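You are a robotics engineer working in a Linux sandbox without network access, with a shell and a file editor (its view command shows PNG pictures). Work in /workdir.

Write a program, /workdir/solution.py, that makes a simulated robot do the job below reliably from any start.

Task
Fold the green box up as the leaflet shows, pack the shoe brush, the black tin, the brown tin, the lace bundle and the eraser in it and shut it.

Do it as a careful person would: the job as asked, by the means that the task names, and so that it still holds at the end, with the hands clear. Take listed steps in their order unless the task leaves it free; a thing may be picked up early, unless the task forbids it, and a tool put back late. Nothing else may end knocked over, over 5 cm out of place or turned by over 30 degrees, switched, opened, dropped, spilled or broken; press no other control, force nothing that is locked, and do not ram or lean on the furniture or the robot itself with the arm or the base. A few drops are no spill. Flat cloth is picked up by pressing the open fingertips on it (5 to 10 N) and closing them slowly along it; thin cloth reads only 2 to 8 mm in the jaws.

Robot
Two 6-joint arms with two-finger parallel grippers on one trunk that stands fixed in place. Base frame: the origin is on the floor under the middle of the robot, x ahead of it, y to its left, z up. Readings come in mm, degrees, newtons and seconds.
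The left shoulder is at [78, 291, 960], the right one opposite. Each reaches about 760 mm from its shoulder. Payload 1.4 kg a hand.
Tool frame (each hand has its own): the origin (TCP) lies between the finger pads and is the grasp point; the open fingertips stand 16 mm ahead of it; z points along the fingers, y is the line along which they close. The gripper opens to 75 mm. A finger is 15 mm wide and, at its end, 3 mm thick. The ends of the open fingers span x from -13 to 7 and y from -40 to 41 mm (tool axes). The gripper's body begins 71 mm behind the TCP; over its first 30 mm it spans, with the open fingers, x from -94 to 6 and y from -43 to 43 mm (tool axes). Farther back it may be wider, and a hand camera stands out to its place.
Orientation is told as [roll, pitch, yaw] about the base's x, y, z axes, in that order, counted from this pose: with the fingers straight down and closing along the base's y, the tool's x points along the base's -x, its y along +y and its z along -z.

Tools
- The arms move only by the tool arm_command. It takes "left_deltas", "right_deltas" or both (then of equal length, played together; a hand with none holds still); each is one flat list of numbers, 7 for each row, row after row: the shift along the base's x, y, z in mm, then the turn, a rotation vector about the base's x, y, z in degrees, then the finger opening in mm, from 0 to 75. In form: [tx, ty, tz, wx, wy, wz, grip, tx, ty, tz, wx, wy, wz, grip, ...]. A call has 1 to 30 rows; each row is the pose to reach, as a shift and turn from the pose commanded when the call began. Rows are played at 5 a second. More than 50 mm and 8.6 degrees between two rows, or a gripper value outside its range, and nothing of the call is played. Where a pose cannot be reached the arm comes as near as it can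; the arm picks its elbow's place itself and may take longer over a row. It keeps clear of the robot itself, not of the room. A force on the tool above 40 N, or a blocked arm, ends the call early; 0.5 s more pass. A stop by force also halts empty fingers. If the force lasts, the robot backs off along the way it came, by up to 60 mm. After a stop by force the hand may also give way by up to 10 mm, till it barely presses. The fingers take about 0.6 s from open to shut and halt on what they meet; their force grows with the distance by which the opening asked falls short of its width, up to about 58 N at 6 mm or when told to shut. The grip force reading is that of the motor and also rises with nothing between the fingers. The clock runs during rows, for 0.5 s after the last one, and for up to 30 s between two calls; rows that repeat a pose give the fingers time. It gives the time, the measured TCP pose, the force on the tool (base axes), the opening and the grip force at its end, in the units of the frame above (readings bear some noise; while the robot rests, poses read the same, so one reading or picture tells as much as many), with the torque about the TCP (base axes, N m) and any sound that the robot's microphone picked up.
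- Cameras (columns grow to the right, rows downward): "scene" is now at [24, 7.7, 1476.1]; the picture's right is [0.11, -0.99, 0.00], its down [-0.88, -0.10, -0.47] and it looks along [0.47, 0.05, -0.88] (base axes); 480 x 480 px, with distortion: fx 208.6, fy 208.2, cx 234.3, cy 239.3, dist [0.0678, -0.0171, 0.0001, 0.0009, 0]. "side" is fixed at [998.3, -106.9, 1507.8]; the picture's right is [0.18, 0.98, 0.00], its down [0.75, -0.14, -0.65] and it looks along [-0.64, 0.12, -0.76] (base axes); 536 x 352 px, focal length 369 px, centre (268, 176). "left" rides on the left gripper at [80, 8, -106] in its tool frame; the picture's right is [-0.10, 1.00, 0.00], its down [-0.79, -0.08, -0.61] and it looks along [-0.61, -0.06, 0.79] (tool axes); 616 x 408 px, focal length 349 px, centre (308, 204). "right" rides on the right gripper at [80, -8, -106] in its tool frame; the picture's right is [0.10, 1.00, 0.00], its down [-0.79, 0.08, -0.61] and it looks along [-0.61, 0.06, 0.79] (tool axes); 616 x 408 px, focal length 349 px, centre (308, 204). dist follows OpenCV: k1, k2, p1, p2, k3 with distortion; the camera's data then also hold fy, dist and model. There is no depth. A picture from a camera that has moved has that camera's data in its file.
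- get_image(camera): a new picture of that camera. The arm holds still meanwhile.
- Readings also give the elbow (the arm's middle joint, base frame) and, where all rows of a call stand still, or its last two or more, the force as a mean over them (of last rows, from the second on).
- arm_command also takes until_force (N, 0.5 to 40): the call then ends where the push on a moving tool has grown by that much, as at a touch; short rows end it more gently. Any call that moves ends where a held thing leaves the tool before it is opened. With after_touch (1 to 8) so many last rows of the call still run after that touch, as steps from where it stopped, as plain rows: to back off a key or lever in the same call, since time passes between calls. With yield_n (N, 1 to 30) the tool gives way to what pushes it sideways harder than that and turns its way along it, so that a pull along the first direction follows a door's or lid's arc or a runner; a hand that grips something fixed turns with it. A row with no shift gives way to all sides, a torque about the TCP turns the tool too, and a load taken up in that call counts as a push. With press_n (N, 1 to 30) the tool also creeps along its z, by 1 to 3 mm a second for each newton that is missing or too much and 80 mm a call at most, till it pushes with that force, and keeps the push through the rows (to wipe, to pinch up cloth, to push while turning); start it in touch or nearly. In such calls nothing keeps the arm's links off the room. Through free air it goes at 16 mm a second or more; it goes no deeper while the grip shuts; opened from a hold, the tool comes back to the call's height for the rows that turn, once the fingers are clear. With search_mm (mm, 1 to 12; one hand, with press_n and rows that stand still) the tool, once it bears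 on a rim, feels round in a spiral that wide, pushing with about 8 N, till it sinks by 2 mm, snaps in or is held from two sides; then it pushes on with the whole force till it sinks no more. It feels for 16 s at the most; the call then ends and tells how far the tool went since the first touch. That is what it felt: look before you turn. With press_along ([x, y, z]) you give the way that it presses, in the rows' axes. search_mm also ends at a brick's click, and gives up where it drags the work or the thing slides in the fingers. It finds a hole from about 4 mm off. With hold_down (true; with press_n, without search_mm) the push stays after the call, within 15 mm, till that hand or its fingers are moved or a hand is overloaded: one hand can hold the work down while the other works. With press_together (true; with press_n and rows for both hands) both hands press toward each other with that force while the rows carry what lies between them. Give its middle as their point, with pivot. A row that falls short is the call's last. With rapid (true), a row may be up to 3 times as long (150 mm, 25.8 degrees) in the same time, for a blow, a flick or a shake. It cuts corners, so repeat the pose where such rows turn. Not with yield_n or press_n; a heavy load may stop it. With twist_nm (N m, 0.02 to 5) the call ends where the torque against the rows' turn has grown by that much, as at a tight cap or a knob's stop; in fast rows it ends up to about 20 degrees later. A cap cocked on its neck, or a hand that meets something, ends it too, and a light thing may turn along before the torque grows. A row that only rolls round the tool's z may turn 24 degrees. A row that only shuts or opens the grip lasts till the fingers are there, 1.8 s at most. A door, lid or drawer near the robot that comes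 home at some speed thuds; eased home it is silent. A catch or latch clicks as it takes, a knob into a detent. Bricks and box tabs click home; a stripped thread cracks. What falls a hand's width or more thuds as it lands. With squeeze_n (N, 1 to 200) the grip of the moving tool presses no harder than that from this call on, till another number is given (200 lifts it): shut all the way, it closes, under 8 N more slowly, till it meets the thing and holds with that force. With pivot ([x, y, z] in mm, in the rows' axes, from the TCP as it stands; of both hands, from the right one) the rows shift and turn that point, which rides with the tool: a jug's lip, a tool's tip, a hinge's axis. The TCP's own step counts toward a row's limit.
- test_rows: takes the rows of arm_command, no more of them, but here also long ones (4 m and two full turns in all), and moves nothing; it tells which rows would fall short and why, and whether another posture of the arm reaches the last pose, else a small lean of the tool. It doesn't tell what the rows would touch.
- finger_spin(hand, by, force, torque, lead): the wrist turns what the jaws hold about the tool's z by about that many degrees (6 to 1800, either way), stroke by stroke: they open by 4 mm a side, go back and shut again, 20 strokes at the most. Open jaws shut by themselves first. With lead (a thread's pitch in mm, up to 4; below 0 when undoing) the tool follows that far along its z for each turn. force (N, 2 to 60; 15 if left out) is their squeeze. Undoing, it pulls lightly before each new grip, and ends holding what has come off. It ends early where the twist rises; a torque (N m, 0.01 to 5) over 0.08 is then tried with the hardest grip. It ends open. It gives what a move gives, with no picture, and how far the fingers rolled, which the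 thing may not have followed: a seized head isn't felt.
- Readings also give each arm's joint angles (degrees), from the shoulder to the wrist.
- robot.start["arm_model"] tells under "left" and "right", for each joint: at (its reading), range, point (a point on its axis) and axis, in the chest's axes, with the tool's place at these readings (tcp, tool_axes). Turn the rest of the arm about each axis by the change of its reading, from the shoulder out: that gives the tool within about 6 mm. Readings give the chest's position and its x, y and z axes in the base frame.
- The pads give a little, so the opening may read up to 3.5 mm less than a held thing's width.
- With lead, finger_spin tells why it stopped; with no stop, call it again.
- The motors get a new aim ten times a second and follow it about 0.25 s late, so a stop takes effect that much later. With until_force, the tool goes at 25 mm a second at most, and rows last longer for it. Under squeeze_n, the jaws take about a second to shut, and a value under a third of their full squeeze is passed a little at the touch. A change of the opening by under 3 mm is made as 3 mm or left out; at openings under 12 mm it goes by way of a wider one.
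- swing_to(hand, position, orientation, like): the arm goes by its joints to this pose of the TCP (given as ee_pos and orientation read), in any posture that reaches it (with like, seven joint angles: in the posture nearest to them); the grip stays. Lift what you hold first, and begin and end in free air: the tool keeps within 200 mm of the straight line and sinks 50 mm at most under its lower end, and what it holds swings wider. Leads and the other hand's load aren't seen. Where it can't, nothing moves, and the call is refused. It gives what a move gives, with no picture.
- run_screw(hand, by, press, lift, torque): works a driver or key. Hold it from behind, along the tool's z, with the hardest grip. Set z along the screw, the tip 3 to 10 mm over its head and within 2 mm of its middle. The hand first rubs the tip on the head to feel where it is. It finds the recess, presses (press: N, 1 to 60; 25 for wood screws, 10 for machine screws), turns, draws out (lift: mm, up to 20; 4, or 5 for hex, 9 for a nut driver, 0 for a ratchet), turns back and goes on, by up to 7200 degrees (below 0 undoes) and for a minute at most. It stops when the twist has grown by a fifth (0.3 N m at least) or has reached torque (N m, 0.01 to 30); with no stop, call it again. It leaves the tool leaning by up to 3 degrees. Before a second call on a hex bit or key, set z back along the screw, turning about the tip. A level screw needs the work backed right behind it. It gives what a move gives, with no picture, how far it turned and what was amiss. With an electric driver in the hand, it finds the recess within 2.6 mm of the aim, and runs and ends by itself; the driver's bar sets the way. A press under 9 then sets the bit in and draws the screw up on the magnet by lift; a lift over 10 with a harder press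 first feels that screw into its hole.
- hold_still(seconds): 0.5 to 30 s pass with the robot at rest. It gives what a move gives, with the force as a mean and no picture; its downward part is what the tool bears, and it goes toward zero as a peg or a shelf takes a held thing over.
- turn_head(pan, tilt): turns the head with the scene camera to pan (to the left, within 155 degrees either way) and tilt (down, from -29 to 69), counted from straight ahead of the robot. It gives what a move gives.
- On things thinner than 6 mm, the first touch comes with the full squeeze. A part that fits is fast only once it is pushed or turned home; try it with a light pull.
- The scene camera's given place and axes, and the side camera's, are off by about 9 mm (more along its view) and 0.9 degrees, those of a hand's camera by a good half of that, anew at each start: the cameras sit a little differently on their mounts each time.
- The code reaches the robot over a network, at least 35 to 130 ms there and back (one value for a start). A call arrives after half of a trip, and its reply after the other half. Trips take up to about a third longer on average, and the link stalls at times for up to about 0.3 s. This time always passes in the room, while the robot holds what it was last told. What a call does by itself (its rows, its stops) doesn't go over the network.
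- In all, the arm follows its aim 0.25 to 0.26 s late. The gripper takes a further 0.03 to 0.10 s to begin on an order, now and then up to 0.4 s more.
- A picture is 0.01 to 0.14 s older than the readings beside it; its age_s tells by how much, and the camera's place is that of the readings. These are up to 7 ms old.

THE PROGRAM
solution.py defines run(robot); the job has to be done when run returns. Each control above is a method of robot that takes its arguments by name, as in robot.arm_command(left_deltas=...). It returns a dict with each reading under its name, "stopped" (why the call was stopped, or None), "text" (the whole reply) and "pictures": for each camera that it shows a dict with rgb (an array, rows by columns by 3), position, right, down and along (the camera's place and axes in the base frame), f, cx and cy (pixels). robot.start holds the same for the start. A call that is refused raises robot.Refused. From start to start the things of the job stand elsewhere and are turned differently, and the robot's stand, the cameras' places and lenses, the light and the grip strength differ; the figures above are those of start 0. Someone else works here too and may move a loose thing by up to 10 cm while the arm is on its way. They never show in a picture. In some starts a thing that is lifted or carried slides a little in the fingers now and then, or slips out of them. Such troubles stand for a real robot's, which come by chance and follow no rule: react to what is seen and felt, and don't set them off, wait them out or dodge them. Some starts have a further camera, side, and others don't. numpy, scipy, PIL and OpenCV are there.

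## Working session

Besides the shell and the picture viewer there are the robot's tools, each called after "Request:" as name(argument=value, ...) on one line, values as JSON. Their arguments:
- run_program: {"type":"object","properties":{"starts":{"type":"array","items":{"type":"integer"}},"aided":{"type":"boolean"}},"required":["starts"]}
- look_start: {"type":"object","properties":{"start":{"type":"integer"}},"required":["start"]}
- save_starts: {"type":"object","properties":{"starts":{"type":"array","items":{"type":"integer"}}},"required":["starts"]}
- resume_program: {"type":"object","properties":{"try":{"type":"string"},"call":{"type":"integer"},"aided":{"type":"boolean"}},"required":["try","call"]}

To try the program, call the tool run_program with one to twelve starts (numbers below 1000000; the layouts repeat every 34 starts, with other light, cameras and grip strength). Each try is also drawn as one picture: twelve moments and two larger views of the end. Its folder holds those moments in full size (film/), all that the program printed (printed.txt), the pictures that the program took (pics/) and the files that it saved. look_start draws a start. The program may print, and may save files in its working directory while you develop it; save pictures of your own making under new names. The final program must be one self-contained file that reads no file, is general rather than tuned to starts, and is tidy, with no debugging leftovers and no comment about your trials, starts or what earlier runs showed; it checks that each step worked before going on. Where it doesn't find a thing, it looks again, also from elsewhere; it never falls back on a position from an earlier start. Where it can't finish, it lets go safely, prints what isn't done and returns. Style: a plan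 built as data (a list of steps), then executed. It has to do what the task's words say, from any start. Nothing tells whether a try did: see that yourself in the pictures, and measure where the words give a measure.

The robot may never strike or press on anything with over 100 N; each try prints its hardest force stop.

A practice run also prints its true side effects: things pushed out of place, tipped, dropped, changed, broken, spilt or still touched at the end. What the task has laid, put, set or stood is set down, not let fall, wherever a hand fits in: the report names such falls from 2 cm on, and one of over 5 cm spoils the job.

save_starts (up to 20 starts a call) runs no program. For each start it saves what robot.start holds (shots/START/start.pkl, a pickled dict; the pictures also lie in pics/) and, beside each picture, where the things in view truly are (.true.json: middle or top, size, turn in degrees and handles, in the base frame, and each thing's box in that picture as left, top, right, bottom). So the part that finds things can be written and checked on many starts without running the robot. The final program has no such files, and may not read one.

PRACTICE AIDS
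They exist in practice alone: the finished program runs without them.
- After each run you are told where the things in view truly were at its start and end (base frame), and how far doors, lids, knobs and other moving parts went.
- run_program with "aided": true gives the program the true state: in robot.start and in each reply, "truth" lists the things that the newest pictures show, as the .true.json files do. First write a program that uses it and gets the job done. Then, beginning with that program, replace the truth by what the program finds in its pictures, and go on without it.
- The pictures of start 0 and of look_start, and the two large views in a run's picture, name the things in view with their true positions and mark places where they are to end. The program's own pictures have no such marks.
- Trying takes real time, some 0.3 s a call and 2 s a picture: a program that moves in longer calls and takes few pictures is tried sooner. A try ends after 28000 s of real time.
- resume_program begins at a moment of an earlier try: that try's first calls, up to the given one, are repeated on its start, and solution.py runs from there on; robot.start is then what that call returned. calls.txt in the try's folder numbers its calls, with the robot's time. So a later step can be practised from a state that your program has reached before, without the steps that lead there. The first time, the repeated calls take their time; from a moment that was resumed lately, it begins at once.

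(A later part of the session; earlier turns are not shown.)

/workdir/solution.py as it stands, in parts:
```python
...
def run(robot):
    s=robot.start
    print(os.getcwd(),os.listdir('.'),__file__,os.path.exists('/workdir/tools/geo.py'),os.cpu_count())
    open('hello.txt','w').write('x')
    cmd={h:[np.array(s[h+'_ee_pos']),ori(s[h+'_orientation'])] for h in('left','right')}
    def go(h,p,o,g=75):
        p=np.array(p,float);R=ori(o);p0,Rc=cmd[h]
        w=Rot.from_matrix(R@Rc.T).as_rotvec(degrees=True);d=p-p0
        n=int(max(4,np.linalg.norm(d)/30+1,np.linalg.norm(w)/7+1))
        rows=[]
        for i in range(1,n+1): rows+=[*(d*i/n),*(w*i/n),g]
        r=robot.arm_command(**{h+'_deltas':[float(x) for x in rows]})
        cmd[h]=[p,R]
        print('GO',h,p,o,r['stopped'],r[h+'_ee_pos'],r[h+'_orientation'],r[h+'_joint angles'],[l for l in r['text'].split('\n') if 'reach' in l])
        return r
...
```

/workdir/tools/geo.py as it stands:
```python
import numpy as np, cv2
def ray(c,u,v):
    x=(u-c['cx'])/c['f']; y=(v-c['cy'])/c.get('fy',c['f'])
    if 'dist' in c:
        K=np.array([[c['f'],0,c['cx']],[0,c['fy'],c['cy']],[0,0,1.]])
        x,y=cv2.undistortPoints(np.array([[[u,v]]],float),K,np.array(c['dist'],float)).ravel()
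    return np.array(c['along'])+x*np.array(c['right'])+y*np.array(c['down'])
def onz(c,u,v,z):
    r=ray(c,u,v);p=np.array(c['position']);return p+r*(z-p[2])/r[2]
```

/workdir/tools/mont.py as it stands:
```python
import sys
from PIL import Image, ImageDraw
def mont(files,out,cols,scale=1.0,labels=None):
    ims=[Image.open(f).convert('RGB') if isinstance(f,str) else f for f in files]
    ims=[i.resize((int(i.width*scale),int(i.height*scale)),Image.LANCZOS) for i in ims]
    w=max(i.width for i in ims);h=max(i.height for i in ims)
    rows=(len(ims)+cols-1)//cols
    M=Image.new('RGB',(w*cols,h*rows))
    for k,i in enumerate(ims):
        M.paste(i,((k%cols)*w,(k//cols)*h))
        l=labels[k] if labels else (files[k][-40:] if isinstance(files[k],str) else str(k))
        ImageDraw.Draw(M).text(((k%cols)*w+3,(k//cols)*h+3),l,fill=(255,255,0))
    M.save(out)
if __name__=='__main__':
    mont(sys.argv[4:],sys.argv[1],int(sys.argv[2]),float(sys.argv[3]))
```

Request:
run_program(starts=[0], aided=true)

```text
start 0: the program ran to its end; ended at 27 s after 20 calls; force stops 0; side effects: none; picture: runs/004_start0/film.png
truly, at the start (base frame, mm): green box middle [334.0, 229.0, 741.0], turned 37.0 degrees; shoe brush middle [620.0, -55.0, 760.0], turned -33.0 degrees; green box inside top [333.0, 230.0, 743.0], turned 37.0 degrees; black tin middle [635.0, 49.0, 759.0], turned -33.0 degrees; brown tin middle [710.0, -1.0, 759.0], turned -33.0 degrees; lace bundle middle [532.0, -117.0, 758.0], turned -33.0 degrees; eraser middle [614.0, -171.0, 759.0], turned -33.0 degrees; green box left side middle [232.0, 151.0, 741.0], turned to 0.0 degrees (shut 90.0, open 0.0); green box left front ear middle [304.0, 58.0, 741.0], turned to -0.0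 degrees (shut 90.0, open 0.0); green box front wall middle [406.0, 135.0, 741.0], turned to -0.0 degrees (shut 90.0, open 0.0); green box wall top middle [424.0, 111.0, 741.0], turned to -0.0 degrees (shut 90.0, open 0.0); green box inner wall middle [442.0, 88.0, 741.0], turned to -0.0 degrees (shut 90.0, open 0.0); green box left back ear middle [161.0, 244.0, 741.0], turned to 0.0 degrees (shut 90.0, open 0.0); green box back wall middle [262.0, 323.0, 741.0], turned to -0.0 degrees (shut 90.0, open 0.0); green box right side middle [436.0, 307.0, 741.0], turned to 0.0 degrees (shut 90.0, open 0.0); green box right front ear middle [507.0, 213.0, 741.0], turned to -0.0 degrees (shut 90.0, open 0.0)
truly, at the end (base frame, mm): green box middle [334.0, 229.0, 741.0], turned 37.0 degrees; shoe brush middle [620.0, -55.0, 760.0], turned -33.0 degrees; green box inside top [333.0, 230.0, 743.0], turned 37.0 degrees; black tin middle [635.0, 49.0, 759.0], turned -33.0 degrees; brown tin middle [710.0, -1.0, 759.0], turned -33.0 degrees; lace bundle middle [532.0, -117.0, 758.0], turned -33.0 degrees; eraser middle [614.0, -171.0, 759.0], turned -33.0 degrees; green box left front ear middle [304.0, 58.0, 741.0], turned to -0.0 degrees (shut 90.0, open 0.0); green box front wall middle [406.0, 135.0, 741.0], turned to -0.0 degrees (shut 90.0, open 0.0); green box wall top middle [424.0, 111.0, 741.0], turned to -0.0 degrees (shut 90.0, open 0.0); green box left side middle [232.0, 151.0, 741.0], turned to 0.0 degrees (shut 90.0, open 0.0); green box inner wall middle [442.0, 88.0, 741.0], turned to -0.0 degrees (shut 90.0, open 0.0); green box right front ear middle [507.0, 213.0, 741.0], turned to -0.0 degrees (shut 90.0, open 0.0); green box left back ear middle [161.0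, 244.0, 741.0], turned to 0.0 degrees (shut 90.0, open 0.0); green box back wall middle [262.0, 323.0, 741.0], turned to -0.0 degrees (shut 90.0, open 0.0); green box right side middle [436.0, 307.0, 741.0], turned to 0.0 degrees (shut 90.0, open 0.0)
truly, parts that move: green box left side turns from 90 (shut) to 0 (open) degrees: 0 at the start, 0 to 0 on the way, 0 at the end; green box left front ear turns from 90 (shut) to 0 (open) degrees: -0 at the start, -0 to -0 on the way, -0 at the end; green box front wall turns from 90 (shut) to 0 (open) degrees: -0 at the start, -0 to -0 on the way, -0 at the end; green box wall top turns from 90 (shut) to 0 (open) degrees: -0 at the start, -0 to -0 on the way, -0 at the end; green box inner wall turns from 90 (shut) to 0 (open) degrees: -0 at the start, -0 to -0 on the way, -0 at the end; green box left back ear turns from 90 (shut) to 0 (open) degrees: 0 at the start, 0 to 0 on the way, 0 at the end; green box back wall turns from 90 (shut) to 0 (open) degrees: -0 at the start, -0 to -0 on the way, -0 at the end; green box right side turns from 90 (shut) to 0 (open) degrees: 0 at the start, 0 to 0 on the way, 0 at the end
/workdir/runs/004_start0 ['.link', 'solution.py', 'printed.txt', 'pics'] solution.py True 2
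GO left [330. 110. 880.] [0, 0, 0] None [331.2, 111.8, 881.4] [-0.2, -0.2, 0.0] [30.8, 23.8, 0.0, 98.3, 57.6, 89.9, 30.8] []
GO right [ 300. -200.  960.] [0, -20, 45] None [301.4, -200.6, 964.0] [-0.3, -20.1, 44.8] [21.2, -10.8, 0.0, 117.7, 54.4, 82.4, -22.3] []
GO right [320. -40. 930.] [0, -55, 90] None [317.5, -43.4, 928.8] [0.8, -54.3, 88.7] [29.8, 0.7, 0.0, 126.8, 17.5, 45.4, -44.6] []
GO left [330. 110. 880.] [0, 0, 0] None [330.8, 111.1, 880.3] [-0.1, 0.0, -0.1] [31.0, 24.0, 0.0, 98.3, 57.5, 89.9, 30.9] []
GO left [330. 110. 880.] [0, 0, -90] None [330.1, 109.6, 878.9] [-0.1, 0.0, -89.4] [40.9, 22.5, 0.0, 100.9, 56.7, 89.9, -48.5] []
GO left [330. 110. 880.] [0, 0, -90] None [329.1, 110.1, 878.8] [-0.2, 0.3, -89.8] [41.0, 22.5, 0.0, 101.0, 56.9, 90.1, -48.8] []
GO left [330. 110. 880.] [0, 0, 0] None [330.6, 109.2, 878.6] [0.2, 0.3, -0.3] [31.3, 24.7, 0.0, 97.8, 57.8, 90.0, 31.0] []
GO left [330. 110. 880.] [0, 0, 75] None [331.3, 109.0, 878.8] [0.4, -0.1, 74.6] [27.7, 14.9, 0.0, 111.2, 54.3, 90.0, 102.3] []
GO left [330. 110. 880.] [0, 0, 75] None [330.9, 110.0, 879.0] [0.3, -0.1, 74.9] [27.6, 14.6, 0.0, 111.5, 54.2, 90.0, 102.5] []
GO left [330. 110. 880.] [0, 0, 0] None [330.5, 110.4, 880.4] [0.0, -0.3, 0.6] [31.1, 23.9, 0.0, 98.5, 57.4, 90.1, 31.7] []
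GO left [330. 110. 880.] [-45, 0, 0] None [329.5, 109.1, 881.4] [-44.9, -0.2, 0.0] [13.2, 16.8, 0.0, 121.0, 29.2, 46.7, 18.3] []
```

```bash
cd /workdir; python3 - <<'E'
from PIL import Image
import glob,sys;sys.path.insert(0,'tools')
from mont import mont
f=sorted(glob.glob('runs/004_start0/pics/*right.png'))[1:]+sorted(glob.glob('runs/004_start0/pics/*left.png'))[1:]
mont([Image.open(x).rotate(180).point(lambda v:int(255*(v/255)**0.55)) for x in f],'v/a.png',3,0.9,[x[-13:] for x in f])
E
```

```text
(no output)
```

View /workdir/v/a.png

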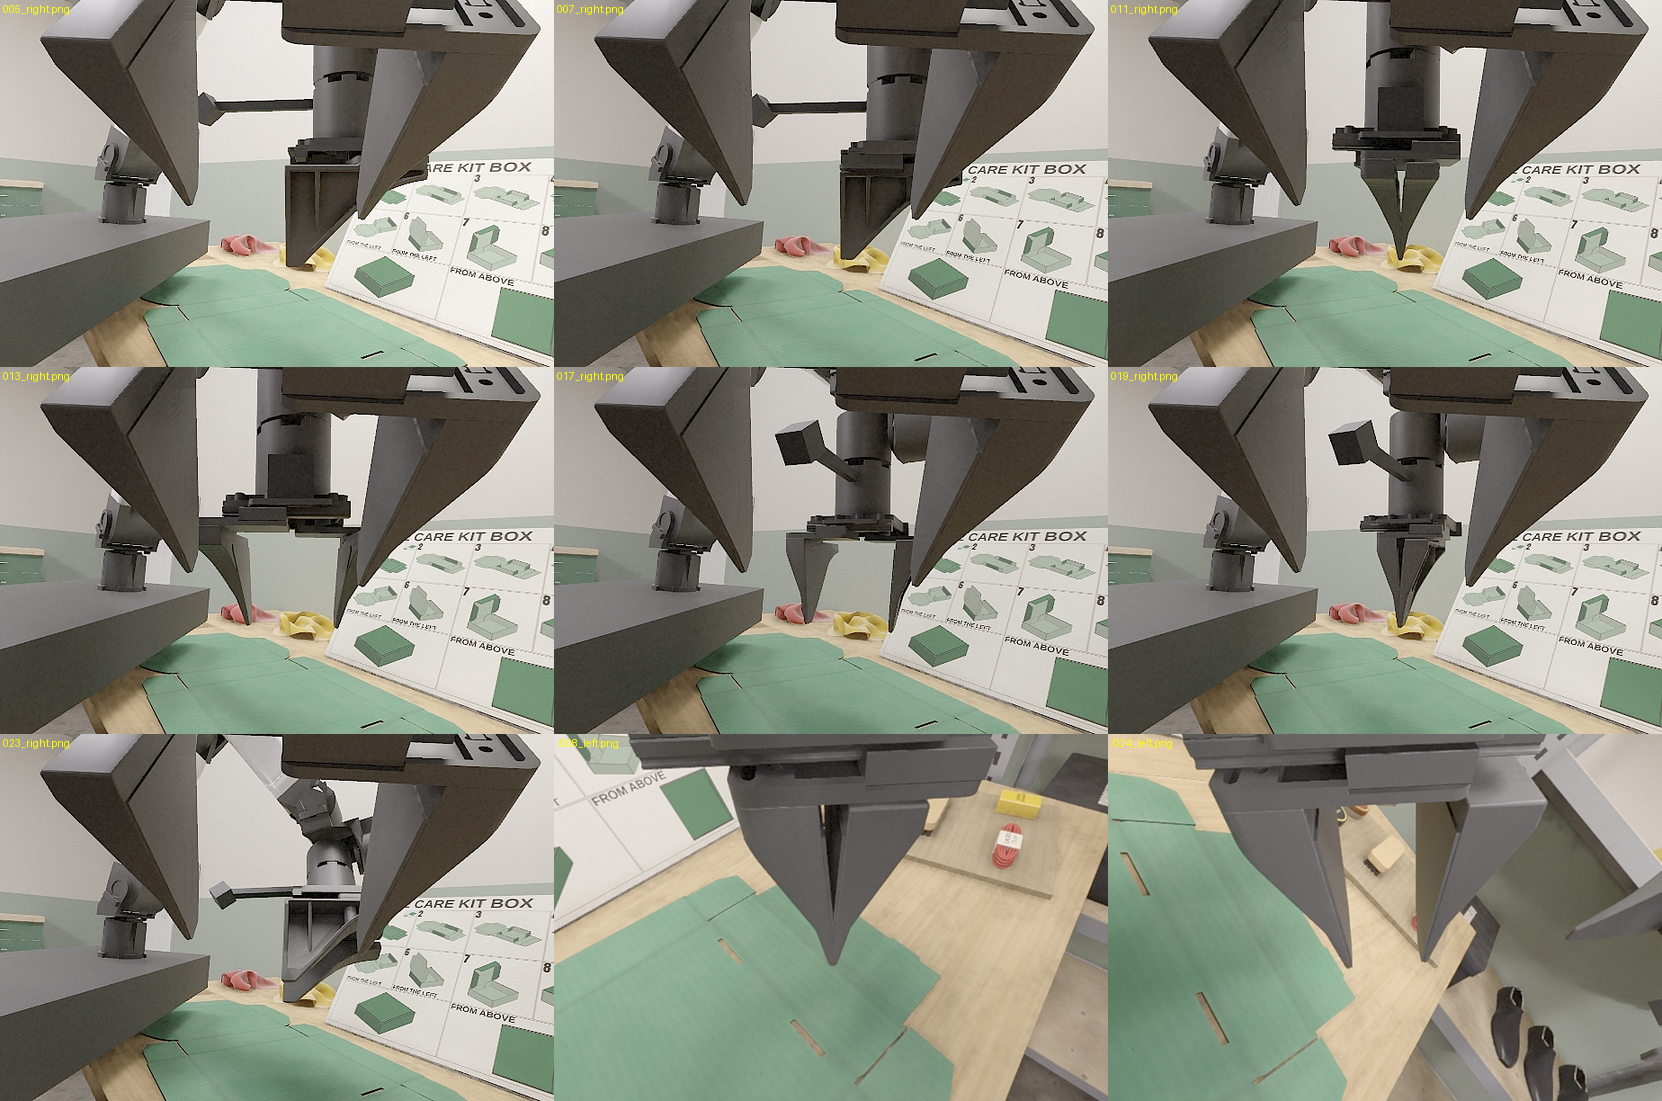

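```bash
cd /workdir; cat >> tools/geo.py <<'E'
import json
from PIL import Image
def load(path):
    c=json.load(open(path+'.json'))
    for k in('position','right','down','along'): c[k]=np.array(c[k],float)
    c['rgb']=np.array(Image.open(path+'.png').convert('RGB'));return c
def proj(c,P):
    d=np.asarray(P,float)-c['position']
    z=d@c['along'];x=d@c['right']/z;y=d@c['down']/z
    if 'dist' in c:
        k1,k2,p1,p2,k3=c['dist'];r=x*x+y*y;g=1+k1*r+k2*r*r+k3*r**3
        x,y=x*g+2*p1*x*y+p2*(r+2*x*x),y*g+p1*(r+2*y*y)+2*p2*x*y
    return np.stack([c['cx']+c['f']*x,c['cy']+c.get('fy',c['f'])*y],-1)
def rect(c,ctr,yaw,ur,vr,s=2,z=743):
    a=np.radians(yaw);U,V=np.meshgrid(np.arange(ur[0],ur[1],1/s),np.arange(vr[1],vr[0],-1/s))
    P=np.stack([ctr[0]+U*np.cos(a)-V*np.sin(a),ctr[1]+U*np.sin(a)+V*np.cos(a),0*U+z],-1)
    q=proj(c,P).astype(np.float32)
    return cv2.remap(c['rgb'],q[...,0],q[...,1],cv2.INTER_CUBIC)
def grid(im,ur,vr,s,step=50):
    im=im.copy()
    for u in range(-400,400,step):
        for v in range(-400,500,step):
            x,y=int((u-ur[0])*s),int((vr[1]-v)*s)
            cv2.drawMarker(im,(x,y),(255,0,0),cv2.MARKER_CROSS,6)
            if u%100==0 and v%100==0: cv2.putText(im,f'{u},{v}',(x+3,y-3),0,0.35,(255,255,0))
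    return im
E
python3 - <<'E'
import sys;sys.path.insert(0,'tools')
from geo import *
from mont import mont
ur,vr=(-190,190),(-230,390)
L=[]
for p,c,y in [('shots/14/pics/000_side',(450,-56),8),('runs/003_start0/pics/016_left',(334,229),37),('runs/003_start0/pics/000_left',(334,229),37)]:
    L.append(Image.fromarray(grid(rect(load(p),c,y,ur,vr,1.4),ur,vr,1.4)))
mont(L,'v/a.png',3)
E
```

```text
(no output)
```

View /workdir/v/a.png

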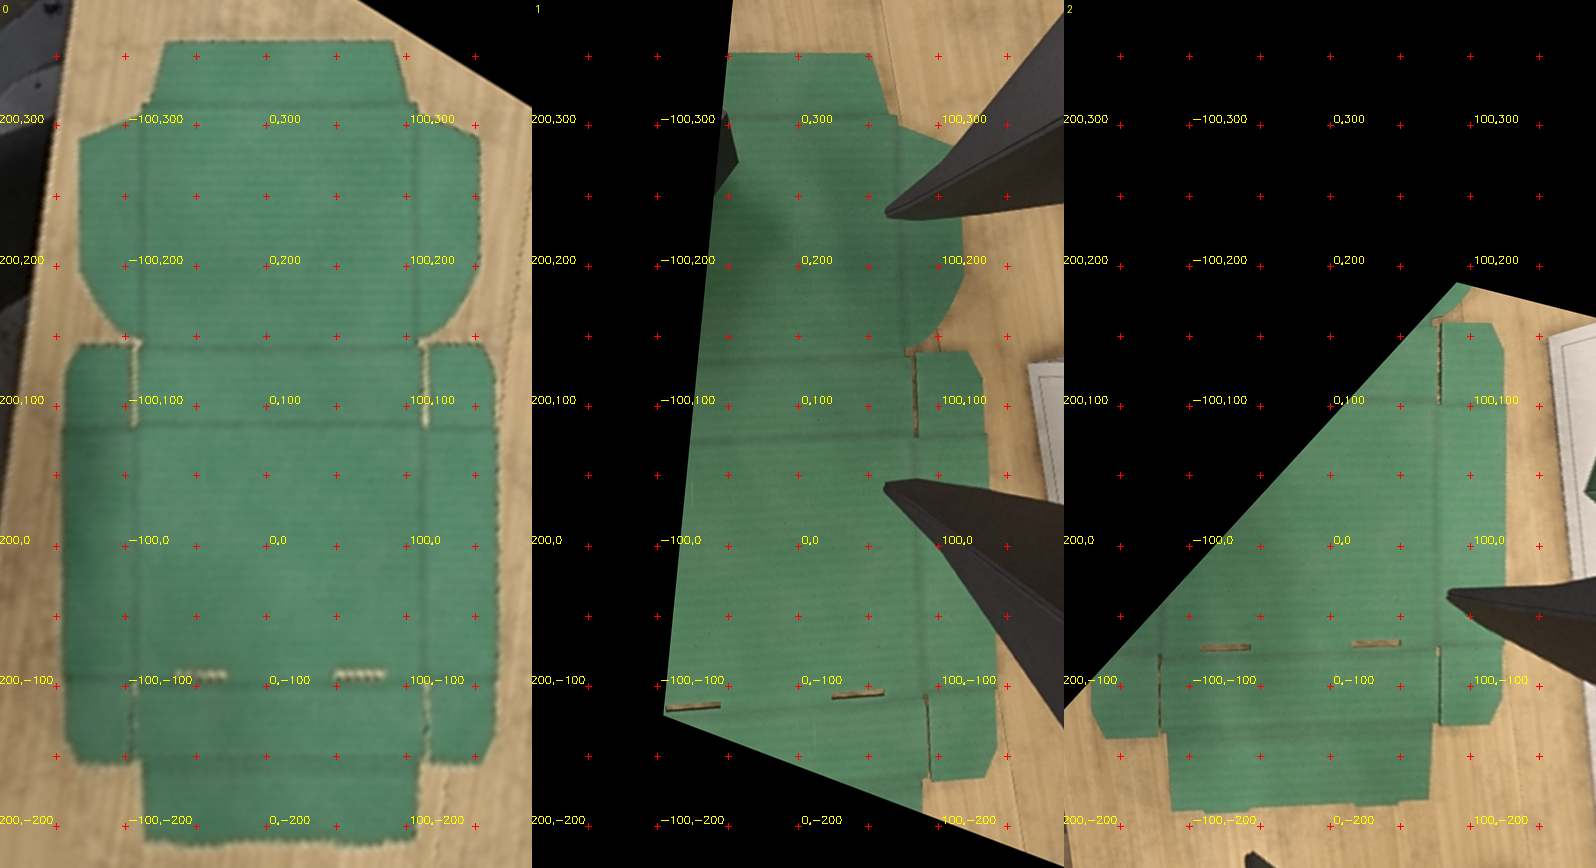

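```bash
cd /workdir; cat > tools/tmpl.py <<'E'
import sys;sys.path.insert(0,'/workdir/tools')
from geo import *
from scipy.spatial.transform import Rotation as Rot
from scipy.ndimage import map_coordinates
from scipy.optimize import least_squares
half=[(0,-203),(40,-203),(41,-206),(71,-206),(72,-203),(98,-203),(98,-151),(101,-145),(104,-148),(143,-148),(153,-130),(153,-88),(154.5,-88),(154.5,88),(153,88),(153,130),(143,148),(104,148),(97,150),(115,160),(130,178),(142,205),(142,297),(97,311),(97,319),(93,319),(82,363),(0,363)]
def samples(half,step=5):
    P=[];N=[]
    for sg in(1,-1):
        for a,b in zip(half[:-1],half[1:]):
            a=np.array(a,float)*[sg,1];b=np.array(b,float)*[sg,1];L=np.linalg.norm(b-a)
            if L<12: continue
            n=np.array([b[1]-a[1],a[0]-b[0]])/L*sg
            for t in np.arange(4,L-3,step): P.append(a+(b-a)*t/L);N.append(n)
    return np.array(P),np.array(N)
def green(rgb):
    f=rgb.astype(np.float32)+4
    return np.log(f[...,1]/f[...,0])
def moved(c,x,ctr):
    R=Rot.from_rotvec(x[3:]/300).as_matrix();c=dict(c)
    c['position']=R@(c['position']-ctr)+ctr+x[:3]
    for k in('right','down','along'): c[k]=R@c[k]
    return c
def fit(c,ctr,yaw,half=half):
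    a=np.radians(yaw);A=np.array([[np.cos(a),-np.sin(a)],[np.sin(a),np.cos(a)]])
    P,N=samples(half);W=lambda p:np.concatenate([p@A.T+ctr[:2],np.full(p.shape[:-1]+(1,),743.)],-1)
    g=green(c['rgb']);f=c['rgb'].astype(float);ctr3=np.array([ctr[0],ctr[1],743.])
    wood=(np.log((f[...,0]+4)/(f[...,2]+4))>0.25)&(f[...,0]>70)
    x=np.zeros(6)
    for rng in(35,25,15,10,6,4,4):
        cc=moved(c,x,ctr3);t=np.linspace(-rng-3,rng+3,int(4*rng+13))
        q=proj(cc,W(P[:,None]+N[:,None]*t[:,None]))
        ok=((q>1)&(q<np.array(g.shape[::-1])-2)).all((1,2))&((W(P)-cc['position'])@cc['along']>30)
        v=map_coordinates(g,[q[...,1],q[...,0]],order=1);w=map_coordinates(wood.astype(float),[q[...,1],q[...,0]],order=1)
        d=v[:,:-12]-v[:,12:];d=d*(w[:,12:]>.5)
        k=d.argmax(1);i=np.arange(len(P));ok&=d[i,k]>0.3
        seg=v[i[:,None],k[:,None]+np.arange(13)];fr=np.clip((seg-seg[:,-1:])/(seg[:,:1]-seg[:,-1:]+1e-9),0,1).sum(1)-.5
        te=t[k]+fr*(t[1]-t[0])
        if ok.sum()<40: return None
        e=proj(cc,W(P+N*te[:,None]))[ok];T=np.stack([-N[:,1],N[:,0]],1)
        tt=(proj(cc,W(P+T))-proj(cc,W(P)))[ok];n=np.stack([tt[:,1],-tt[:,0]],1);n/=np.linalg.norm(n,axis=1)[:,None]
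        r=least_squares(lambda x:np.r_[((proj(moved(c,x,ctr3),W(P[ok]))-e)*n).sum(1),x/30],x,loss='soft_l1',f_scale=rng/8);x=r.x
    return moved(c,x,ctr3),ok.sum(),np.median(abs(r.fun[:-6])),x
if __name__=='__main__':
    ur,vr=(-170,170),(-220,380);S=0;Wt=0
    for s in range(34):
        b=[t for t in json.load(open(f'shots/{s}/pics/000_scene.true.json'))['things'] if t['name']=='green box'][0]
        for cam in('side','left'):
            r=fit(load(f'shots/{s}/pics/000_{cam}'),np.array(b['centre']),b['yaw'])
            if r is None or r[2]>0.7 or r[1]<90: continue
            c=r[0];im=rect(c,b['centre'],b['yaw'],ur,vr,3).astype(float)
            m=((im[...,1]>im[...,0]*1.2)&(im[...,1]>im[...,2]*1.05)&(im[...,1]>50))|((im[...,0]>im[...,2]*1.25)&(im[...,0]>60))
            m=cv2.morphologyEx(m.astype('u1'),cv2.MORPH_CLOSE,np.ones((15,15)));m=cv2.erode(m,np.ones((21,21)))
            m=cv2.blur(m.astype(float),(15,15))*(1 if cam=='side' else 6)
            S=S+im*m[...,None];Wt=Wt+m
    S=S+S[:,::-1];Wt=Wt+Wt[:,::-1]
    im=(S/(Wt[...,None]+1e-9)).astype('u1');np.save('v/tmpl.npy',im)
    G=im[...,1].astype(float)
    from scipy.signal import find_peaks
    p=G[:,400:620].mean(1);p=cv2.blur(p[:,None],(1,41))[:,0]-p
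    print('v',[round(vr[1]-k/3,1) for k in find_peaks(p,1.5,distance=15)[0]])
    for a,b in((900,1350),(300,600)):
        p=G[a:b].mean(0);p=cv2.blur(p[:,None],(1,41))[:,0]-p
        print('u',[round(ur[0]+k/3,1) for k in find_peaks(p,1.5,distance=15)[0]])
    g=green(im);m=(g>(np.median(g[1000:1200,400:600])+np.median(g[20:60,50:150]))/2).astype('u1')
    for cn in cv2.findContours(m,cv2.RETR_LIST,cv2.CHAIN_APPROX_NONE)[0]:
        if len(cn)>100:
            q=cv2.approxPolyDP(cn,1.6,True)[:,0];print([(round(float(ur[0]+x/3),1),round(float(vr[1]-y/3),1)) for x,y in q if x>510])
    Image.fromarray(im[:,480:]).rotate(90,expand=True).save('v/a.png')
E
python3 tools/tmpl.py
```

```text
v [np.float64(363.0), np.float64(319.0), np.float64(146.7), np.float64(92.7), np.float64(68.3), np.float64(37.7), np.float64(22.3), np.float64(7.3), np.float64(-0.7), np.float64(-8.0), np.float64(-16.0), np.float64(-23.7), np.float64(-31.3), np.float64(-54.3), np.float64(-62.3), np.float64(-77.7), np.float64(-91.0), np.float64(-103.7), np.float64(-111.3), np.float64(-119.0), np.float64(-126.7), np.float64(-134.3), np.float64(-143.7), np.float64(-151.3), np.float64(-165.0), np.float64(-172.7), np.float64(-180.7), np.float64(-202.7)]
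u [np.float64(-154.3), np.float64(-102.0), np.float64(101.7), np.float64(154.0)]
u [np.float64(-142.0), np.float64(-97.0), np.float64(96.7), np.float64(141.7)]
[(37.7, -83.7), (39.3, -82.0), (72.3, -82.0), (74.3, -83.7), (74.7, -85.3), (72.7, -87.3), (47.3, -87.7), (39.0, -87.0), (37.7, -85.7)]
[]
[(37.3, -202.7), (42.7, -205.7), (70.3, -205.7), (75.3, -202.7), (93.3, -202.7), (95.0, -202.0), (96.0, -197.3), (98.0, -151.7), (99.0, -145.7), (102.3, -144.3), (104.3, -142.0), (106.3, -146.7), (109.7, -147.7), (142.3, -147.3), (147.0, -139.3), (152.3, -127.0), (152.3, -89.3), (154.0, -86.3), (154.3, -42.7), (154.0, 87.0), (152.0, 90.7), (152.0, 129.0), (143.3, 146.3), (141.3, 148.0), (112.0, 148.3), (106.3, 147.7), (105.3, 145.3), (105.0, 138.3), (105.3, 91.7), (104.0, 90.0), (103.0, 90.0), (101.3, 93.0), (101.3, 141.7), (100.7, 144.7), (98.0, 146.0), (97.0, 147.7), (97.0, 150.0), (98.7, 152.0), (106.0, 154.0), (113.0, 158.7), (123.7, 170.0), (132.0, 182.7), (141.0, 201.0), (141.7, 224.3), (141.3, 292.0), (138.7, 295.7), (105.0, 308.7), (98.3, 312.3), (96.7, 317.7), (93.7, 319.0), (91.7, 321.3), (83.3, 353.0), (80.3, 361.3), (78.7, 363.0), (73.0, 363.7)]
```

View /workdir/v/a.png

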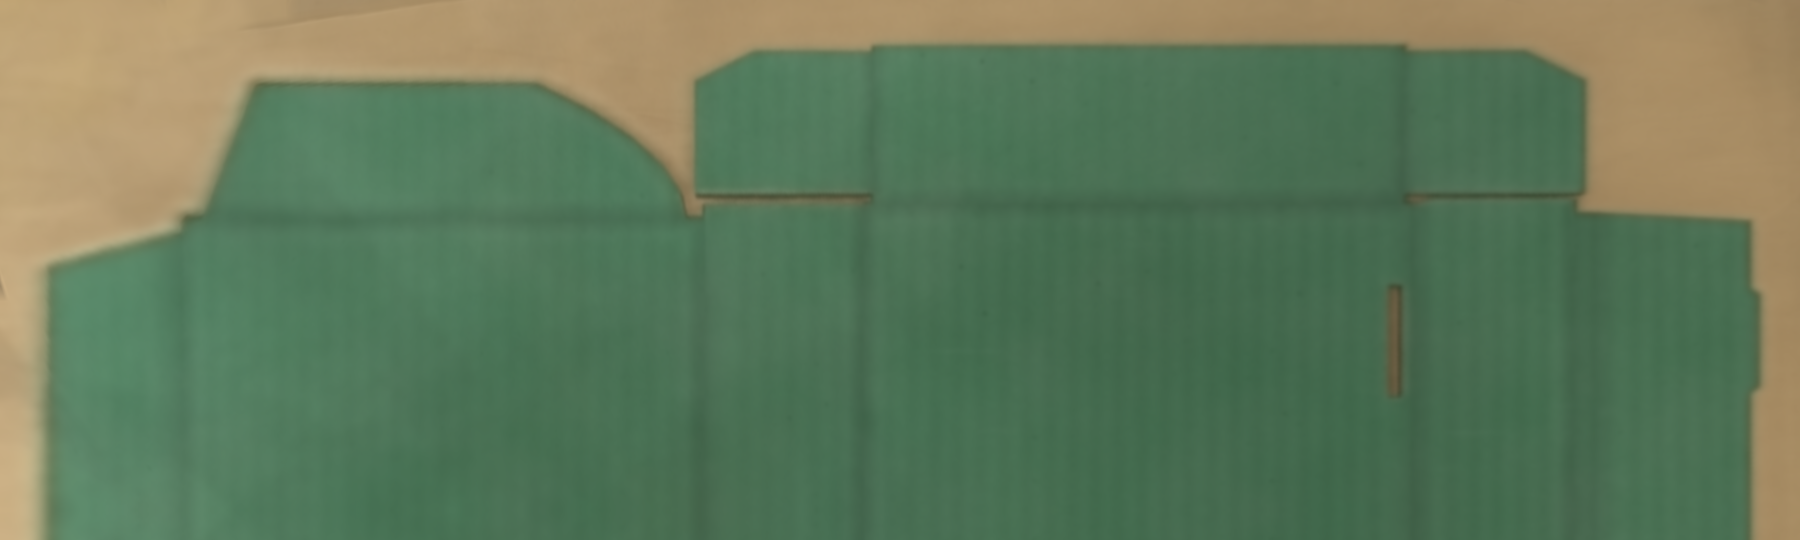

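```bash
cd /workdir; cat > tools/kin.py <<'E'
import numpy as np
from scipy.spatial.transform import Rotation as Rot
R0=np.diag([-1.,1,-1])
def ori(o): return Rot.from_euler('xyz',o,degrees=True).as_matrix()@R0
def rot(axis,deg):
    x,y,z=axis;a=np.radians(deg);K=np.array([[0,-z,y],[z,0,-x],[-y,x,0]])
    return np.eye(3)+np.sin(a)*K+(1-np.cos(a))*K@K
def rv(R): return Rot.from_matrix(R).as_rotvec(degrees=True)
J=[0,1,3,4,5,6]
class Kin:
    def __init__(s,start,h):
        m=start['arm_model'][h];c=np.array(start['chest position']);A=np.array(start['chest axes']).T
        s.at=np.array(m['at'])[J];s.lim=np.array(m['range'])[J]
        s.pt=np.array(m['point'])[J]@A.T+c;s.ax=np.array(m['axis'])[J]@A.T;s.ax/=np.linalg.norm(s.ax,axis=1)[:,None]
        s.tcp=A@m['tcp']+c;s.R=Rot.from_matrix(A@np.array(m['tool_axes']).T).as_matrix()
    def chain(s,q):
        R=np.eye(3);t=np.zeros(3);P=[];A=[];F=[]
        for p,a,d in zip(s.pt,s.ax,q-s.at):
            P.append(R@p+t);A.append(R@a);Q=rot(a,d);t=t+R@(p-Q@p);R=R@Q;F.append((R,t))
        return R@s.tcp+t,R@s.R,np.array(P),np.array(A),F
    def fk(s,q): return s.chain(q)[:2]
    def ik(s,p,R,q,margin=0,it=25):
        q=np.array(q,float)
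        for _ in range(it):
            pp,RR,P,A,_f=s.chain(q)
            e=np.r_[p-pp,np.radians(rv(R@RR.T))*200]
            if np.abs(e).max()<0.05: break
            Jm=np.r_[np.cross(A,pp-P).T,A.T*200]
            dq=np.degrees(np.linalg.solve(Jm.T@Jm+25*np.eye(6),Jm.T@e))
            q=np.clip(q+dq*min(1,25/np.abs(dq).max()),s.lim[:,0]+margin,s.lim[:,1]-margin)
        return q,np.linalg.norm(e)
E
cat > tools/dev.py <<'E'
import numpy as np, pickle, os, glob, time
from kin import *
H=('left','right')
np.set_printoptions(precision=1,suppress=True,linewidth=200)
class Bot:
    def __init__(s,robot):
        s.r=robot;s.last=robot.start;s.log=[]
        st=s.find()
        if st: s.__dict__.update(st)
        else:
            s.kin={h:Kin(robot.start,h) for h in H}
            s.cmd={h:[*s.pose(h),75.] for h in H};s.mem={}
    def key(s): return '_'.join(f'{x:.1f}' for x in [*s.last['left_ee_pos'],*s.last['right_ee_pos'],s.last['time_s']])
    def find(s):
        if s.last['time_s']<0.01: return None
        best=None
        for f in glob.glob('/workdir/states/*.pkl'):
            k=np.array([float(x) for x in os.path.basename(f)[:-4].split('_')])
            e=np.abs(k-[float(x) for x in s.key().split('_')]).sum()
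            if best is None or e<best[0]: best=(e,f)
        print('resume',best);return pickle.load(open(best[1],'rb'))
    def save(s):
        pickle.dump(dict(kin=s.kin,cmd=s.cmd,mem=s.mem),open(f'/workdir/states/{s.key()}.pkl','wb'))
    def pose(s,h): return np.array(s.last[h+'_ee_pos']),ori(s.last[h+'_orientation'])
    def q(s,h): return np.array(s.last[h+'_joint angles'])[J]
    def play(s,paths,**kw):
        n=max(len(p) for p in paths.values())
        for i0 in range(0,n,30):
            a={}
            for h,p in paths.items():
                p=list(p)+[p[-1]]*(n-len(p));p0,Rc,_=s.cmd[h]
                a[h+'_deltas']=[float(x) for P,R,g in p[i0:i0+30] for x in(*(P-p0),*rv(R@Rc.T),g)]
                s.cmd[h]=list(p[min(n,i0+30)-1])
            r=s.last=s.r.arm_command(**a,**kw)
            odd=[l for l in r['text'].split('\n') if not any(l.startswith(k) for k in('time_s','left_','right_','chest','head','left joints','right joints'))]
            if odd: print('   !!',r['stopped'],odd)
            if r['stopped'] or any('reach' in l for l in odd):
                for h in paths: s.cmd[h][:2]=s.pose(h)
                s.save();return r
            s.save()
        return r
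    def path(s,h,way,step=30,turn=7):
        out=[];p0,Rc,g0=s.cmd[h]
        for p,R,g in way:
            p=p0 if p is None else np.array(p,float);R=Rc if R is None else R;g=g0 if g is None else g
            w=rv(R@Rc.T);n=int(max(np.linalg.norm(p-p0)/step,np.linalg.norm(w)/turn,abs(g-g0)/25)+.999) or 1
            for i in range(1,n+1): out.append((p0+(p-p0)*i/n,Rot.from_rotvec(w*i/n,degrees=True).as_matrix()@Rc,g0+(g-g0)*i/n))
            p0,Rc,g0=p,R,g
        return out
    def go(s,h,p=None,R=None,g=None,step=30,turn=7,**kw):
        return s.play({h:s.path(h,[(p,R,g)],step,turn)},**kw)
    def pic(s,cam,tag=''):
        r=s.last=s.r.get_image(camera=cam);c=r['pictures'][cam]
        rec={k:v for k,v in r.items() if k not in('pictures','text')};rec.update(cam=cam,tag=tag,pic=c,cmd={h:list(v) for h,v in s.cmd.items()})
        s.log.append(rec);pickle.dump(rec,open(f'p{len(s.log):03d}.pkl','wb'));s.save();return rec
    def truth(s):
        t=s.last.get('truth');t=t['things'] if isinstance(t,dict) else t
        return {x['name']:x for x in t}
    def angles(s):
        T=s.truth();b=T.get('green box',{})
        return f"{b.get('centre')} y{b.get('yaw')} t{b.get('tilt')} "+' '.join(f"{''.join(w[0] for w in n.split()[2:])}={x['now']:.0f}" for n,x in sorted(T.items()) if 'now' in x and abs(x['now'])>.5)
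E
mkdir -p states
python3 - <<'E'
import sys,pickle;sys.path.insert(0,'tools')
from kin import *
np.set_printoptions(precision=1,suppress=True,linewidth=200)
st=pickle.load(open('shots/0/start.pkl','rb'));K=Kin(st,'left')
for q,p,o in [([12.7,32.6,72.8,46.6,126.6,48.3],[559.1,261.9,960.8],[0,-44.8,45]),([13.2,16.8,121,29.2,46.7,18.3],[329.5,109.1,881.4],[-44.9,-.2,0]),([27.6,14.6,111.5,54.2,90,102.5],[330.9,110,879],[.3,-.1,74.9])]:
    P,R=K.fk(np.array(q));print(P-p,rv(R@ori(o).T))
for h in('left','right'):
    K=Kin(st,h);print(K.chain(np.array([0,0,90,0,90,0.]))[:4])
    # reach with tilt
    for z in(745,800,900):
      for tilt in(0,15,30,45,60):
        out=[]
        for yaw in(0,90,):
            ok=[]
            for x in range(150,900,10):
                R=rot([0,1,0],-tilt)@ori([0,0,yaw]);q,e=K.ik(np.array([x,300 if h=='left' else -300,z]),R,[0,30,90,40,90,0],3,60)
                if e<1: ok.append(x-60)
            out.append((min(ok),max(ok)) if ok else None)
        if h=='left':print(z,tilt,out)
E
```

```text
[-0.4  0.6  0.3] [ 0.  -0.1  0. ]
[0.2 0.4 0.2] [ 0.1 -0.   0. ]
[-0.2  0.2  0.5] [-0. -0.  0.]
(array([ 564.9,  300.4, 1240.2]), array([[ 0., -0.,  1.],
       [ 0.,  1.,  0.],
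       [-1.,  0.,  0.]]), array([[  59.7,  300.1,  919.2],
       [  79.7,  300.1,  960.1],
       [  79.7,  300.1, 1224.1],
       [ 324.6,  300.2, 1284.1],
       [ 398.6,  300.3, 1323.7],
       [ 433.9,  300.3, 1284.1]]), array([[ 0.,  0., -1.],
       [-0.,  1.,  0.],
       [-0.,  1.,  0.],
       [-0.,  1., -0.],
       [-0., -0.,  1.],
       [-1., -0., -0.]]))
745 0 [(90, 490), (110, 530)]
745 15 [(140, 550), (170, 590)]
745 30 [(200, 610), (230, 650)]
745 45 [(260, 670), (270, 700)]
745 60 [(340, 710), (90, 730)]
800 0 [(90, 480), (90, 520)]
800 15 [(100, 550), (140, 590)]
800 30 [(170, 610), (220, 650)]
800 45 [(250, 670), (280, 700)]
800 60 [(310, 720), (90, 740)]
900 0 [(90, 440), (90, 490)]
900 15 [(90, 520), (90, 560)]
900 30 [(90, 590), (90, 630)]
900 45 [(120, 650), (100, 690)]
900 60 [(190, 710), (90, 730)]
(array([ 565.2, -299.6, 1240.1]), array([[-0., -0.,  1.],
       [-0.,  1.,  0.],
       [-1., -0., -0.]]), array([[  59.9, -299.9,  919.2],
       [  79.9, -299.9,  960.1],
       [  79.9, -299.8, 1224.1],
       [ 324.9, -299.7, 1284.1],
       [ 399. , -299.7, 1323.6],
       [ 434.3, -299.7, 1284.1]]), array([[ 0.,  0.,  1.],
       [-0.,  1.,  0.],
       [-0.,  1.,  0.],
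       [-0.,  1.,  0.],
       [-0., -0., -1.],
       [ 1.,  0., -0.]]))
```

```bash
cd /workdir; cat > solution.py <<'E'
import sys;sys.path.insert(0,'/workdir/tools')
from dev import *
def run(robot):
    B=Bot(robot);print(type(robot.start['truth']))
    b=B.truth()['green box'];c=np.array(b['centre'])
    rng=np.random.default_rng(1)
    def survey(h,n):
        k=0
        while k<n:
            sh=np.array([60,300 if h=='left' else -300]);d=c[:2]-sh;az=np.degrees(np.arctan2(d[1],d[0]))
            R=rot([0,0,1],az)@rot([0,1,0],-rng.uniform(-15,40))@rot([1,0,0],rng.uniform(-35,35))@ori([0,0,rng.uniform(-100,100)])
            look=R@np.array([-.42,0,.9])
            if look[2]>-.6: continue
            z=rng.uniform(790,900);aim=c+np.r_[rng.uniform(-60,60,2),0]
            cam=R@np.array([80,0,-106.]);p=aim-look*(z+cam[2]-743)/-look[2]-cam
            q,e=B.kin[h].ik(p,R,B.q(h),6)
            if e>1 or p[0]+cam[0]<210 or p[0]<210 or p[0]-R[0,2]*150<200 or (p-c)@[.71,.71,0]>90: continue
            path=B.path(h,[(p,R,[0,75][k%2])]);qq=B.q(h);bad=0
            for P,RR,_ in path:
                qq,e=B.kin[h].ik(P,RR,qq,3);bad=max(bad,e)
            if bad>1: continue
            r=B.play({h:path+path[-1:]});B.pic(h);k+=1
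            print(h,p,B.q(h),B.pose(h)[0]-p,r[h+'_force'])
    survey('left',14)
    B.go('left',[300,420,980],ori([0,0,20]))
    B.go('right',[300,-100,950],ori([0,-10,45]))
    B.go('right',[300,80,900],ori([0,-30,60]))
    survey('right',12)
    B.pic('scene')
E
```

```text
(no output)
```

Request:
run_program(starts=[0,12], aided=true)

```text
start 0: the program crashed; ended at 2 s after 2 calls; force stops 0; side effects: none; picture: runs/005_start0/film.png
truly, at the start (base frame, mm): green box middle [334.0, 229.0, 741.0], turned 37.0 degrees; shoe brush middle [620.0, -55.0, 760.0], turned -33.0 degrees; green box inside top [333.0, 230.0, 743.0], turned 37.0 degrees; black tin middle [635.0, 49.0, 759.0], turned -33.0 degrees; brown tin middle [710.0, -1.0, 759.0], turned -33.0 degrees; lace bundle middle [532.0, -117.0, 758.0], turned -33.0 degrees; eraser middle [614.0, -171.0, 759.0], turned -33.0 degrees; green box left side middle [232.0, 151.0, 741.0], turned to 0.0 degrees (shut 90.0, open 0.0); green box left front ear middle [304.0, 58.0, 741.0], turned to -0.0 degrees (shut 90.0, open 0.0); green box front wall middle [406.0, 135.0, 741.0], turned to -0.0 degrees (shut 90.0, open 0.0); green box wall top middle [424.0, 111.0, 741.0], turned to -0.0 degrees (shut 90.0, open 0.0); green box inner wall middle [442.0, 88.0, 741.0], turned to -0.0 degrees (shut 90.0, open 0.0); green box left back ear middle [161.0, 244.0, 741.0], turned to 0.0 degrees (shut 90.0, open 0.0); green box back wall middle [262.0, 323.0, 741.0], turned to -0.0 degrees (shut 90.0, open 0.0); green box right side middle [436.0, 307.0, 741.0], turned to 0.0 degrees (shut 90.0, open 0.0); green box right front ear middle [507.0, 213.0, 741.0], turned to -0.0 degrees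 (shut 90.0, open 0.0)
truly, at the end (base frame, mm): green box middle [334.0, 229.0, 741.0], turned 37.0 degrees; shoe brush middle [620.0, -55.0, 760.0], turned -33.0 degrees; green box inside top [333.0, 230.0, 743.0], turned 37.0 degrees; black tin middle [635.0, 49.0, 759.0], turned -33.0 degrees; brown tin middle [710.0, -1.0, 759.0], turned -33.0 degrees; lace bundle middle [532.0, -117.0, 758.0], turned -33.0 degrees; eraser middle [614.0, -171.0, 759.0], turned -33.0 degrees; green box front wall middle [406.0, 135.0, 741.0], turned to -0.0 degrees (shut 90.0, open 0.0); green box wall top middle [424.0, 111.0, 741.0], turned to -0.0 degrees (shut 90.0, open 0.0); green box inner wall middle [442.0, 88.0, 741.0], turned to -0.0 degrees (shut 90.0, open 0.0); green box left front ear middle [304.0, 58.0, 741.0], turned to -0.0 degrees (shut 90.0, open 0.0); green box left side middle [232.0, 151.0, 741.0], turned to 0.0 degrees (shut 90.0, open 0.0); green box right front ear middle [507.0, 213.0, 741.0], turned to -0.0 degrees (shut 90.0, open 0.0); green box right side middle [436.0, 307.0, 741.0], turned to 0.0 degrees (shut 90.0, open 0.0); green box back wall middle [262.0, 323.0, 741.0], turned to -0.0 degrees (shut 90.0, open 0.0); green box left back ear middle [161.0, 244.0, 741.0], turned to 0.0 degrees (shut 90.0, open 0.0)
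truly, parts that move: green box left side turns from 90 (shut) to 0 (open) degrees: 0 at the start, 0 to 0 on the way, 0 at the end; green box left front ear turns from 90 (shut) to 0 (open) degrees: -0 at the start, -0 to -0 on the way, -0 at the end; green box front wall turns from 90 (shut) to 0 (open) degrees: -0 at the start, -0 to -0 on the way, -0 at the end; green box wall top turns from 90 (shut) to 0 (open) degrees: -0 at the start, -0 to -0 on the way, -0 at the end; green box inner wall turns from 90 (shut) to 0 (open) degrees: -0 at the start, -0 to -0 on the way, -0 at the end; green box left back ear turns from 90 (shut) to 0 (open) degrees: 0 at the start, 0 to 0 on the way, 0 at the end; green box back wall turns from 90 (shut) to 0 (open) degrees: -0 at the start, -0 to -0 on the way, -0 at the end; green box right side turns from 90 (shut) to 0 (open) degrees: 0 at the start, 0 to 0 on the way, 0 at the end
<class 'list'>
Traceback (most recent call last):
  File "solution.py", line 24, in run
    survey('left',14)
    ~~~~~~^^^^^^^^^^^
  File "solution.py", line 22, in survey
    r=B.play({h:path+path[-1:]});B.pic(h);k+=1
                                 ~~~~~^^^
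  File "/workdir/tools/dev.py", line 55, in pic
    s.log.append(rec);pickle.dump(rec,open(f'p{len(s.log):03d}.pkl','wb'));s.save();return rec
                                                                           ~~~~~~^^
  File "/workdir/tools/dev.py", line 23, in save
    pickle.dump(dict(kin=s.kin,cmd=s.cmd,mem=s.mem),open(f'/workdir/states/{s.key()}.pkl','wb'))
                                                                            ~~~~~^^
  File "/workdir/tools/dev.py", line 13, in key
    def key(s): return '_'.join(f'{x:.1f}' for x in [*s.last['left_ee_pos'],*s.last['right_ee_pos'],s.last['time_s']])
                                                      ~~~~~~^^^^^^^^^^^^^^^
KeyError: 'left_ee_pos'

start 12: the program crashed; ended at 3 s after 2 calls; force stops 0; side effects: none; picture: runs/005_start12/film.png
truly, at the start (base frame, mm): green box middle [339.0, 81.0, 741.0], turned 39.0 degrees; shoe brush middle [586.0, -159.0, 760.0], turned -49.0 degrees; green box inside top [338.0, 82.0, 743.0], turned 39.0 degrees; black tin middle [628.0, -63.0, 759.0], turned -49.0 degrees; brown tin middle [687.0, -131.0, 759.0], turned -49.0 degrees; lace bundle middle [484.0, -194.0, 758.0], turned -49.0 degrees; eraser middle [548.0, -268.0, 759.0], turned -49.0 degrees; green box left side middle [239.0, 0.0, 741.0], turned to 0.0 degrees (shut 90.0, open 0.0); green box back wall middle [264.0, 173.0, 741.0], turned to -0.0 degrees (shut 90.0, open 0.0); green box left back ear middle [165.0, 92.0, 741.0], turned to 0.0 degrees (shut 90.0, open 0.0); green box left front ear middle [313.0, -91.0, 741.0], turned to -0.0 degrees (shut 90.0, open 0.0); green box front wall middle [413.0, -11.0, 741.0], turned to -0.0 degrees (shut 90.0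, open 0.0); green box right side middle [438.0, 161.0, 741.0], turned to 0.0 degrees (shut 90.0, open 0.0); green box right back ear middle [364.0, 253.0, 741.0], turned to 0.0 degrees (shut 90.0, open 0.0); green box lid middle [193.0, 261.0, 741.0], turned to 0.0 degrees (shut 90.0, open 0.0); green box wall top middle [432.0, -34.0, 741.0], turned to -0.0 degrees (shut 90.0, open 0.0)
truly, at the end (base frame, mm): green box middle [339.0, 81.0, 741.0], turned 39.0 degrees; shoe brush middle [586.0, -159.0, 760.0], turned -49.0 degrees; green box inside top [338.0, 82.0, 743.0], turned 39.0 degrees; black tin middle [628.0, -63.0, 759.0], turned -49.0 degrees; brown tin middle [687.0, -131.0, 759.0], turned -49.0 degrees; lace bundle middle [484.0, -194.0, 758.0], turned -49.0 degrees; eraser middle [548.0, -268.0, 759.0], turned -49.0 degrees; green box back wall middle [264.0, 173.0, 741.0], turned to -0.0 degrees (shut 90.0, open 0.0); green box right back ear middle [364.0, 253.0, 741.0], turned to 0.0 degrees (shut 90.0, open 0.0); green box right side middle [438.0, 161.0, 741.0], turned to 0.0 degrees (shut 90.0, open 0.0); green box lid middle [193.0, 261.0, 741.0], turned to 0.0 degrees (shut 90.0, open 0.0); green box left back ear middle [165.0, 92.0, 741.0], turned to 0.0 degrees (shut 90.0, open 0.0); green box left side middle [239.0, 0.0, 741.0], turned to 0.0 degrees (shut 90.0, open 0.0); green box right lid wing middle [283.0, 338.0, 741.0], turned to 0.0 degrees (shut 90.0, open 0.0); green box front wall middle [413.0, -11.0, 741.0], turned to -0.0 degrees (shut 90.0, open 0.0); green box right front ear middle [512.0, 70.0, 741.0], turned to -0.0 degrees (shut 90.0, open 0.0)
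truly, parts that move: green box left side turns from 90 (shut) to 0 (open) degrees: 0 at the start, 0 to 0 on the way, 0 at the end; green box back wall turns from 90 (shut) to 0 (open) degrees: -0 at the start, -0 to -0 on the way, -0 at the end; green box left back ear turns from 90 (shut) to 0 (open) degrees: 0 at the start, 0 to 0 on the way, 0 at the end; green box left front ear turns from 90 (shut) to 0 (open) degrees: -0 at the start, -0 to -0 on the way, -0 at the end; green box front wall turns from 90 (shut) to 0 (open) degrees: -0 at the start, -0 to -0 on the way, -0 at the end; green box right side turns from 90 (shut) to 0 (open) degrees: 0 at the start, 0 to 0 on the way, 0 at the end; green box right back ear turns from 90 (shut) to 0 (open) degrees: 0 at the start, 0 to 0 on the way, 0 at the end; green box lid turns from 90 (shut) to 0 (open) degrees: 0 at the start, 0 to 0 on the way, 0 at the end
<class 'list'>
Traceback (most recent call last):
  File "solution.py", line 24, in run
    survey('left',14)
    ~~~~~~^^^^^^^^^^^
  File "solution.py", line 22, in survey
    r=B.play({h:path+path[-1:]});B.pic(h);k+=1
                                 ~~~~~^^^
  File "/workdir/tools/dev.py", line 55, in pic
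    s.log.append(rec);pickle.dump(rec,open(f'p{len(s.log):03d}.pkl','wb'));s.save();return rec
                                                                           ~~~~~~^^
  File "/workdir/tools/dev.py", line 23, in save
    pickle.dump(dict(kin=s.kin,cmd=s.cmd,mem=s.mem),open(f'/workdir/states/{s.key()}.pkl','wb'))
                                                                            ~~~~~^^
  File "/workdir/tools/dev.py", line 13, in key
    def key(s): return '_'.join(f'{x:.1f}' for x in [*s.last['left_ee_pos'],*s.last['right_ee_pos'],s.last['time_s']])
                                                      ~~~~~~^^^^^^^^^^^^^^^
KeyError: 'left_ee_pos'
```

```bash
cd /workdir; sed -i "s/r=s.last=s.r.get_image(camera=cam);c=r\['pictures'\]\[cam\]/r=s.r.get_image(camera=cam);c=r['pictures'][cam];r=s.last={**s.last,**r}/" tools/dev.py
```

```text
(no output)
```

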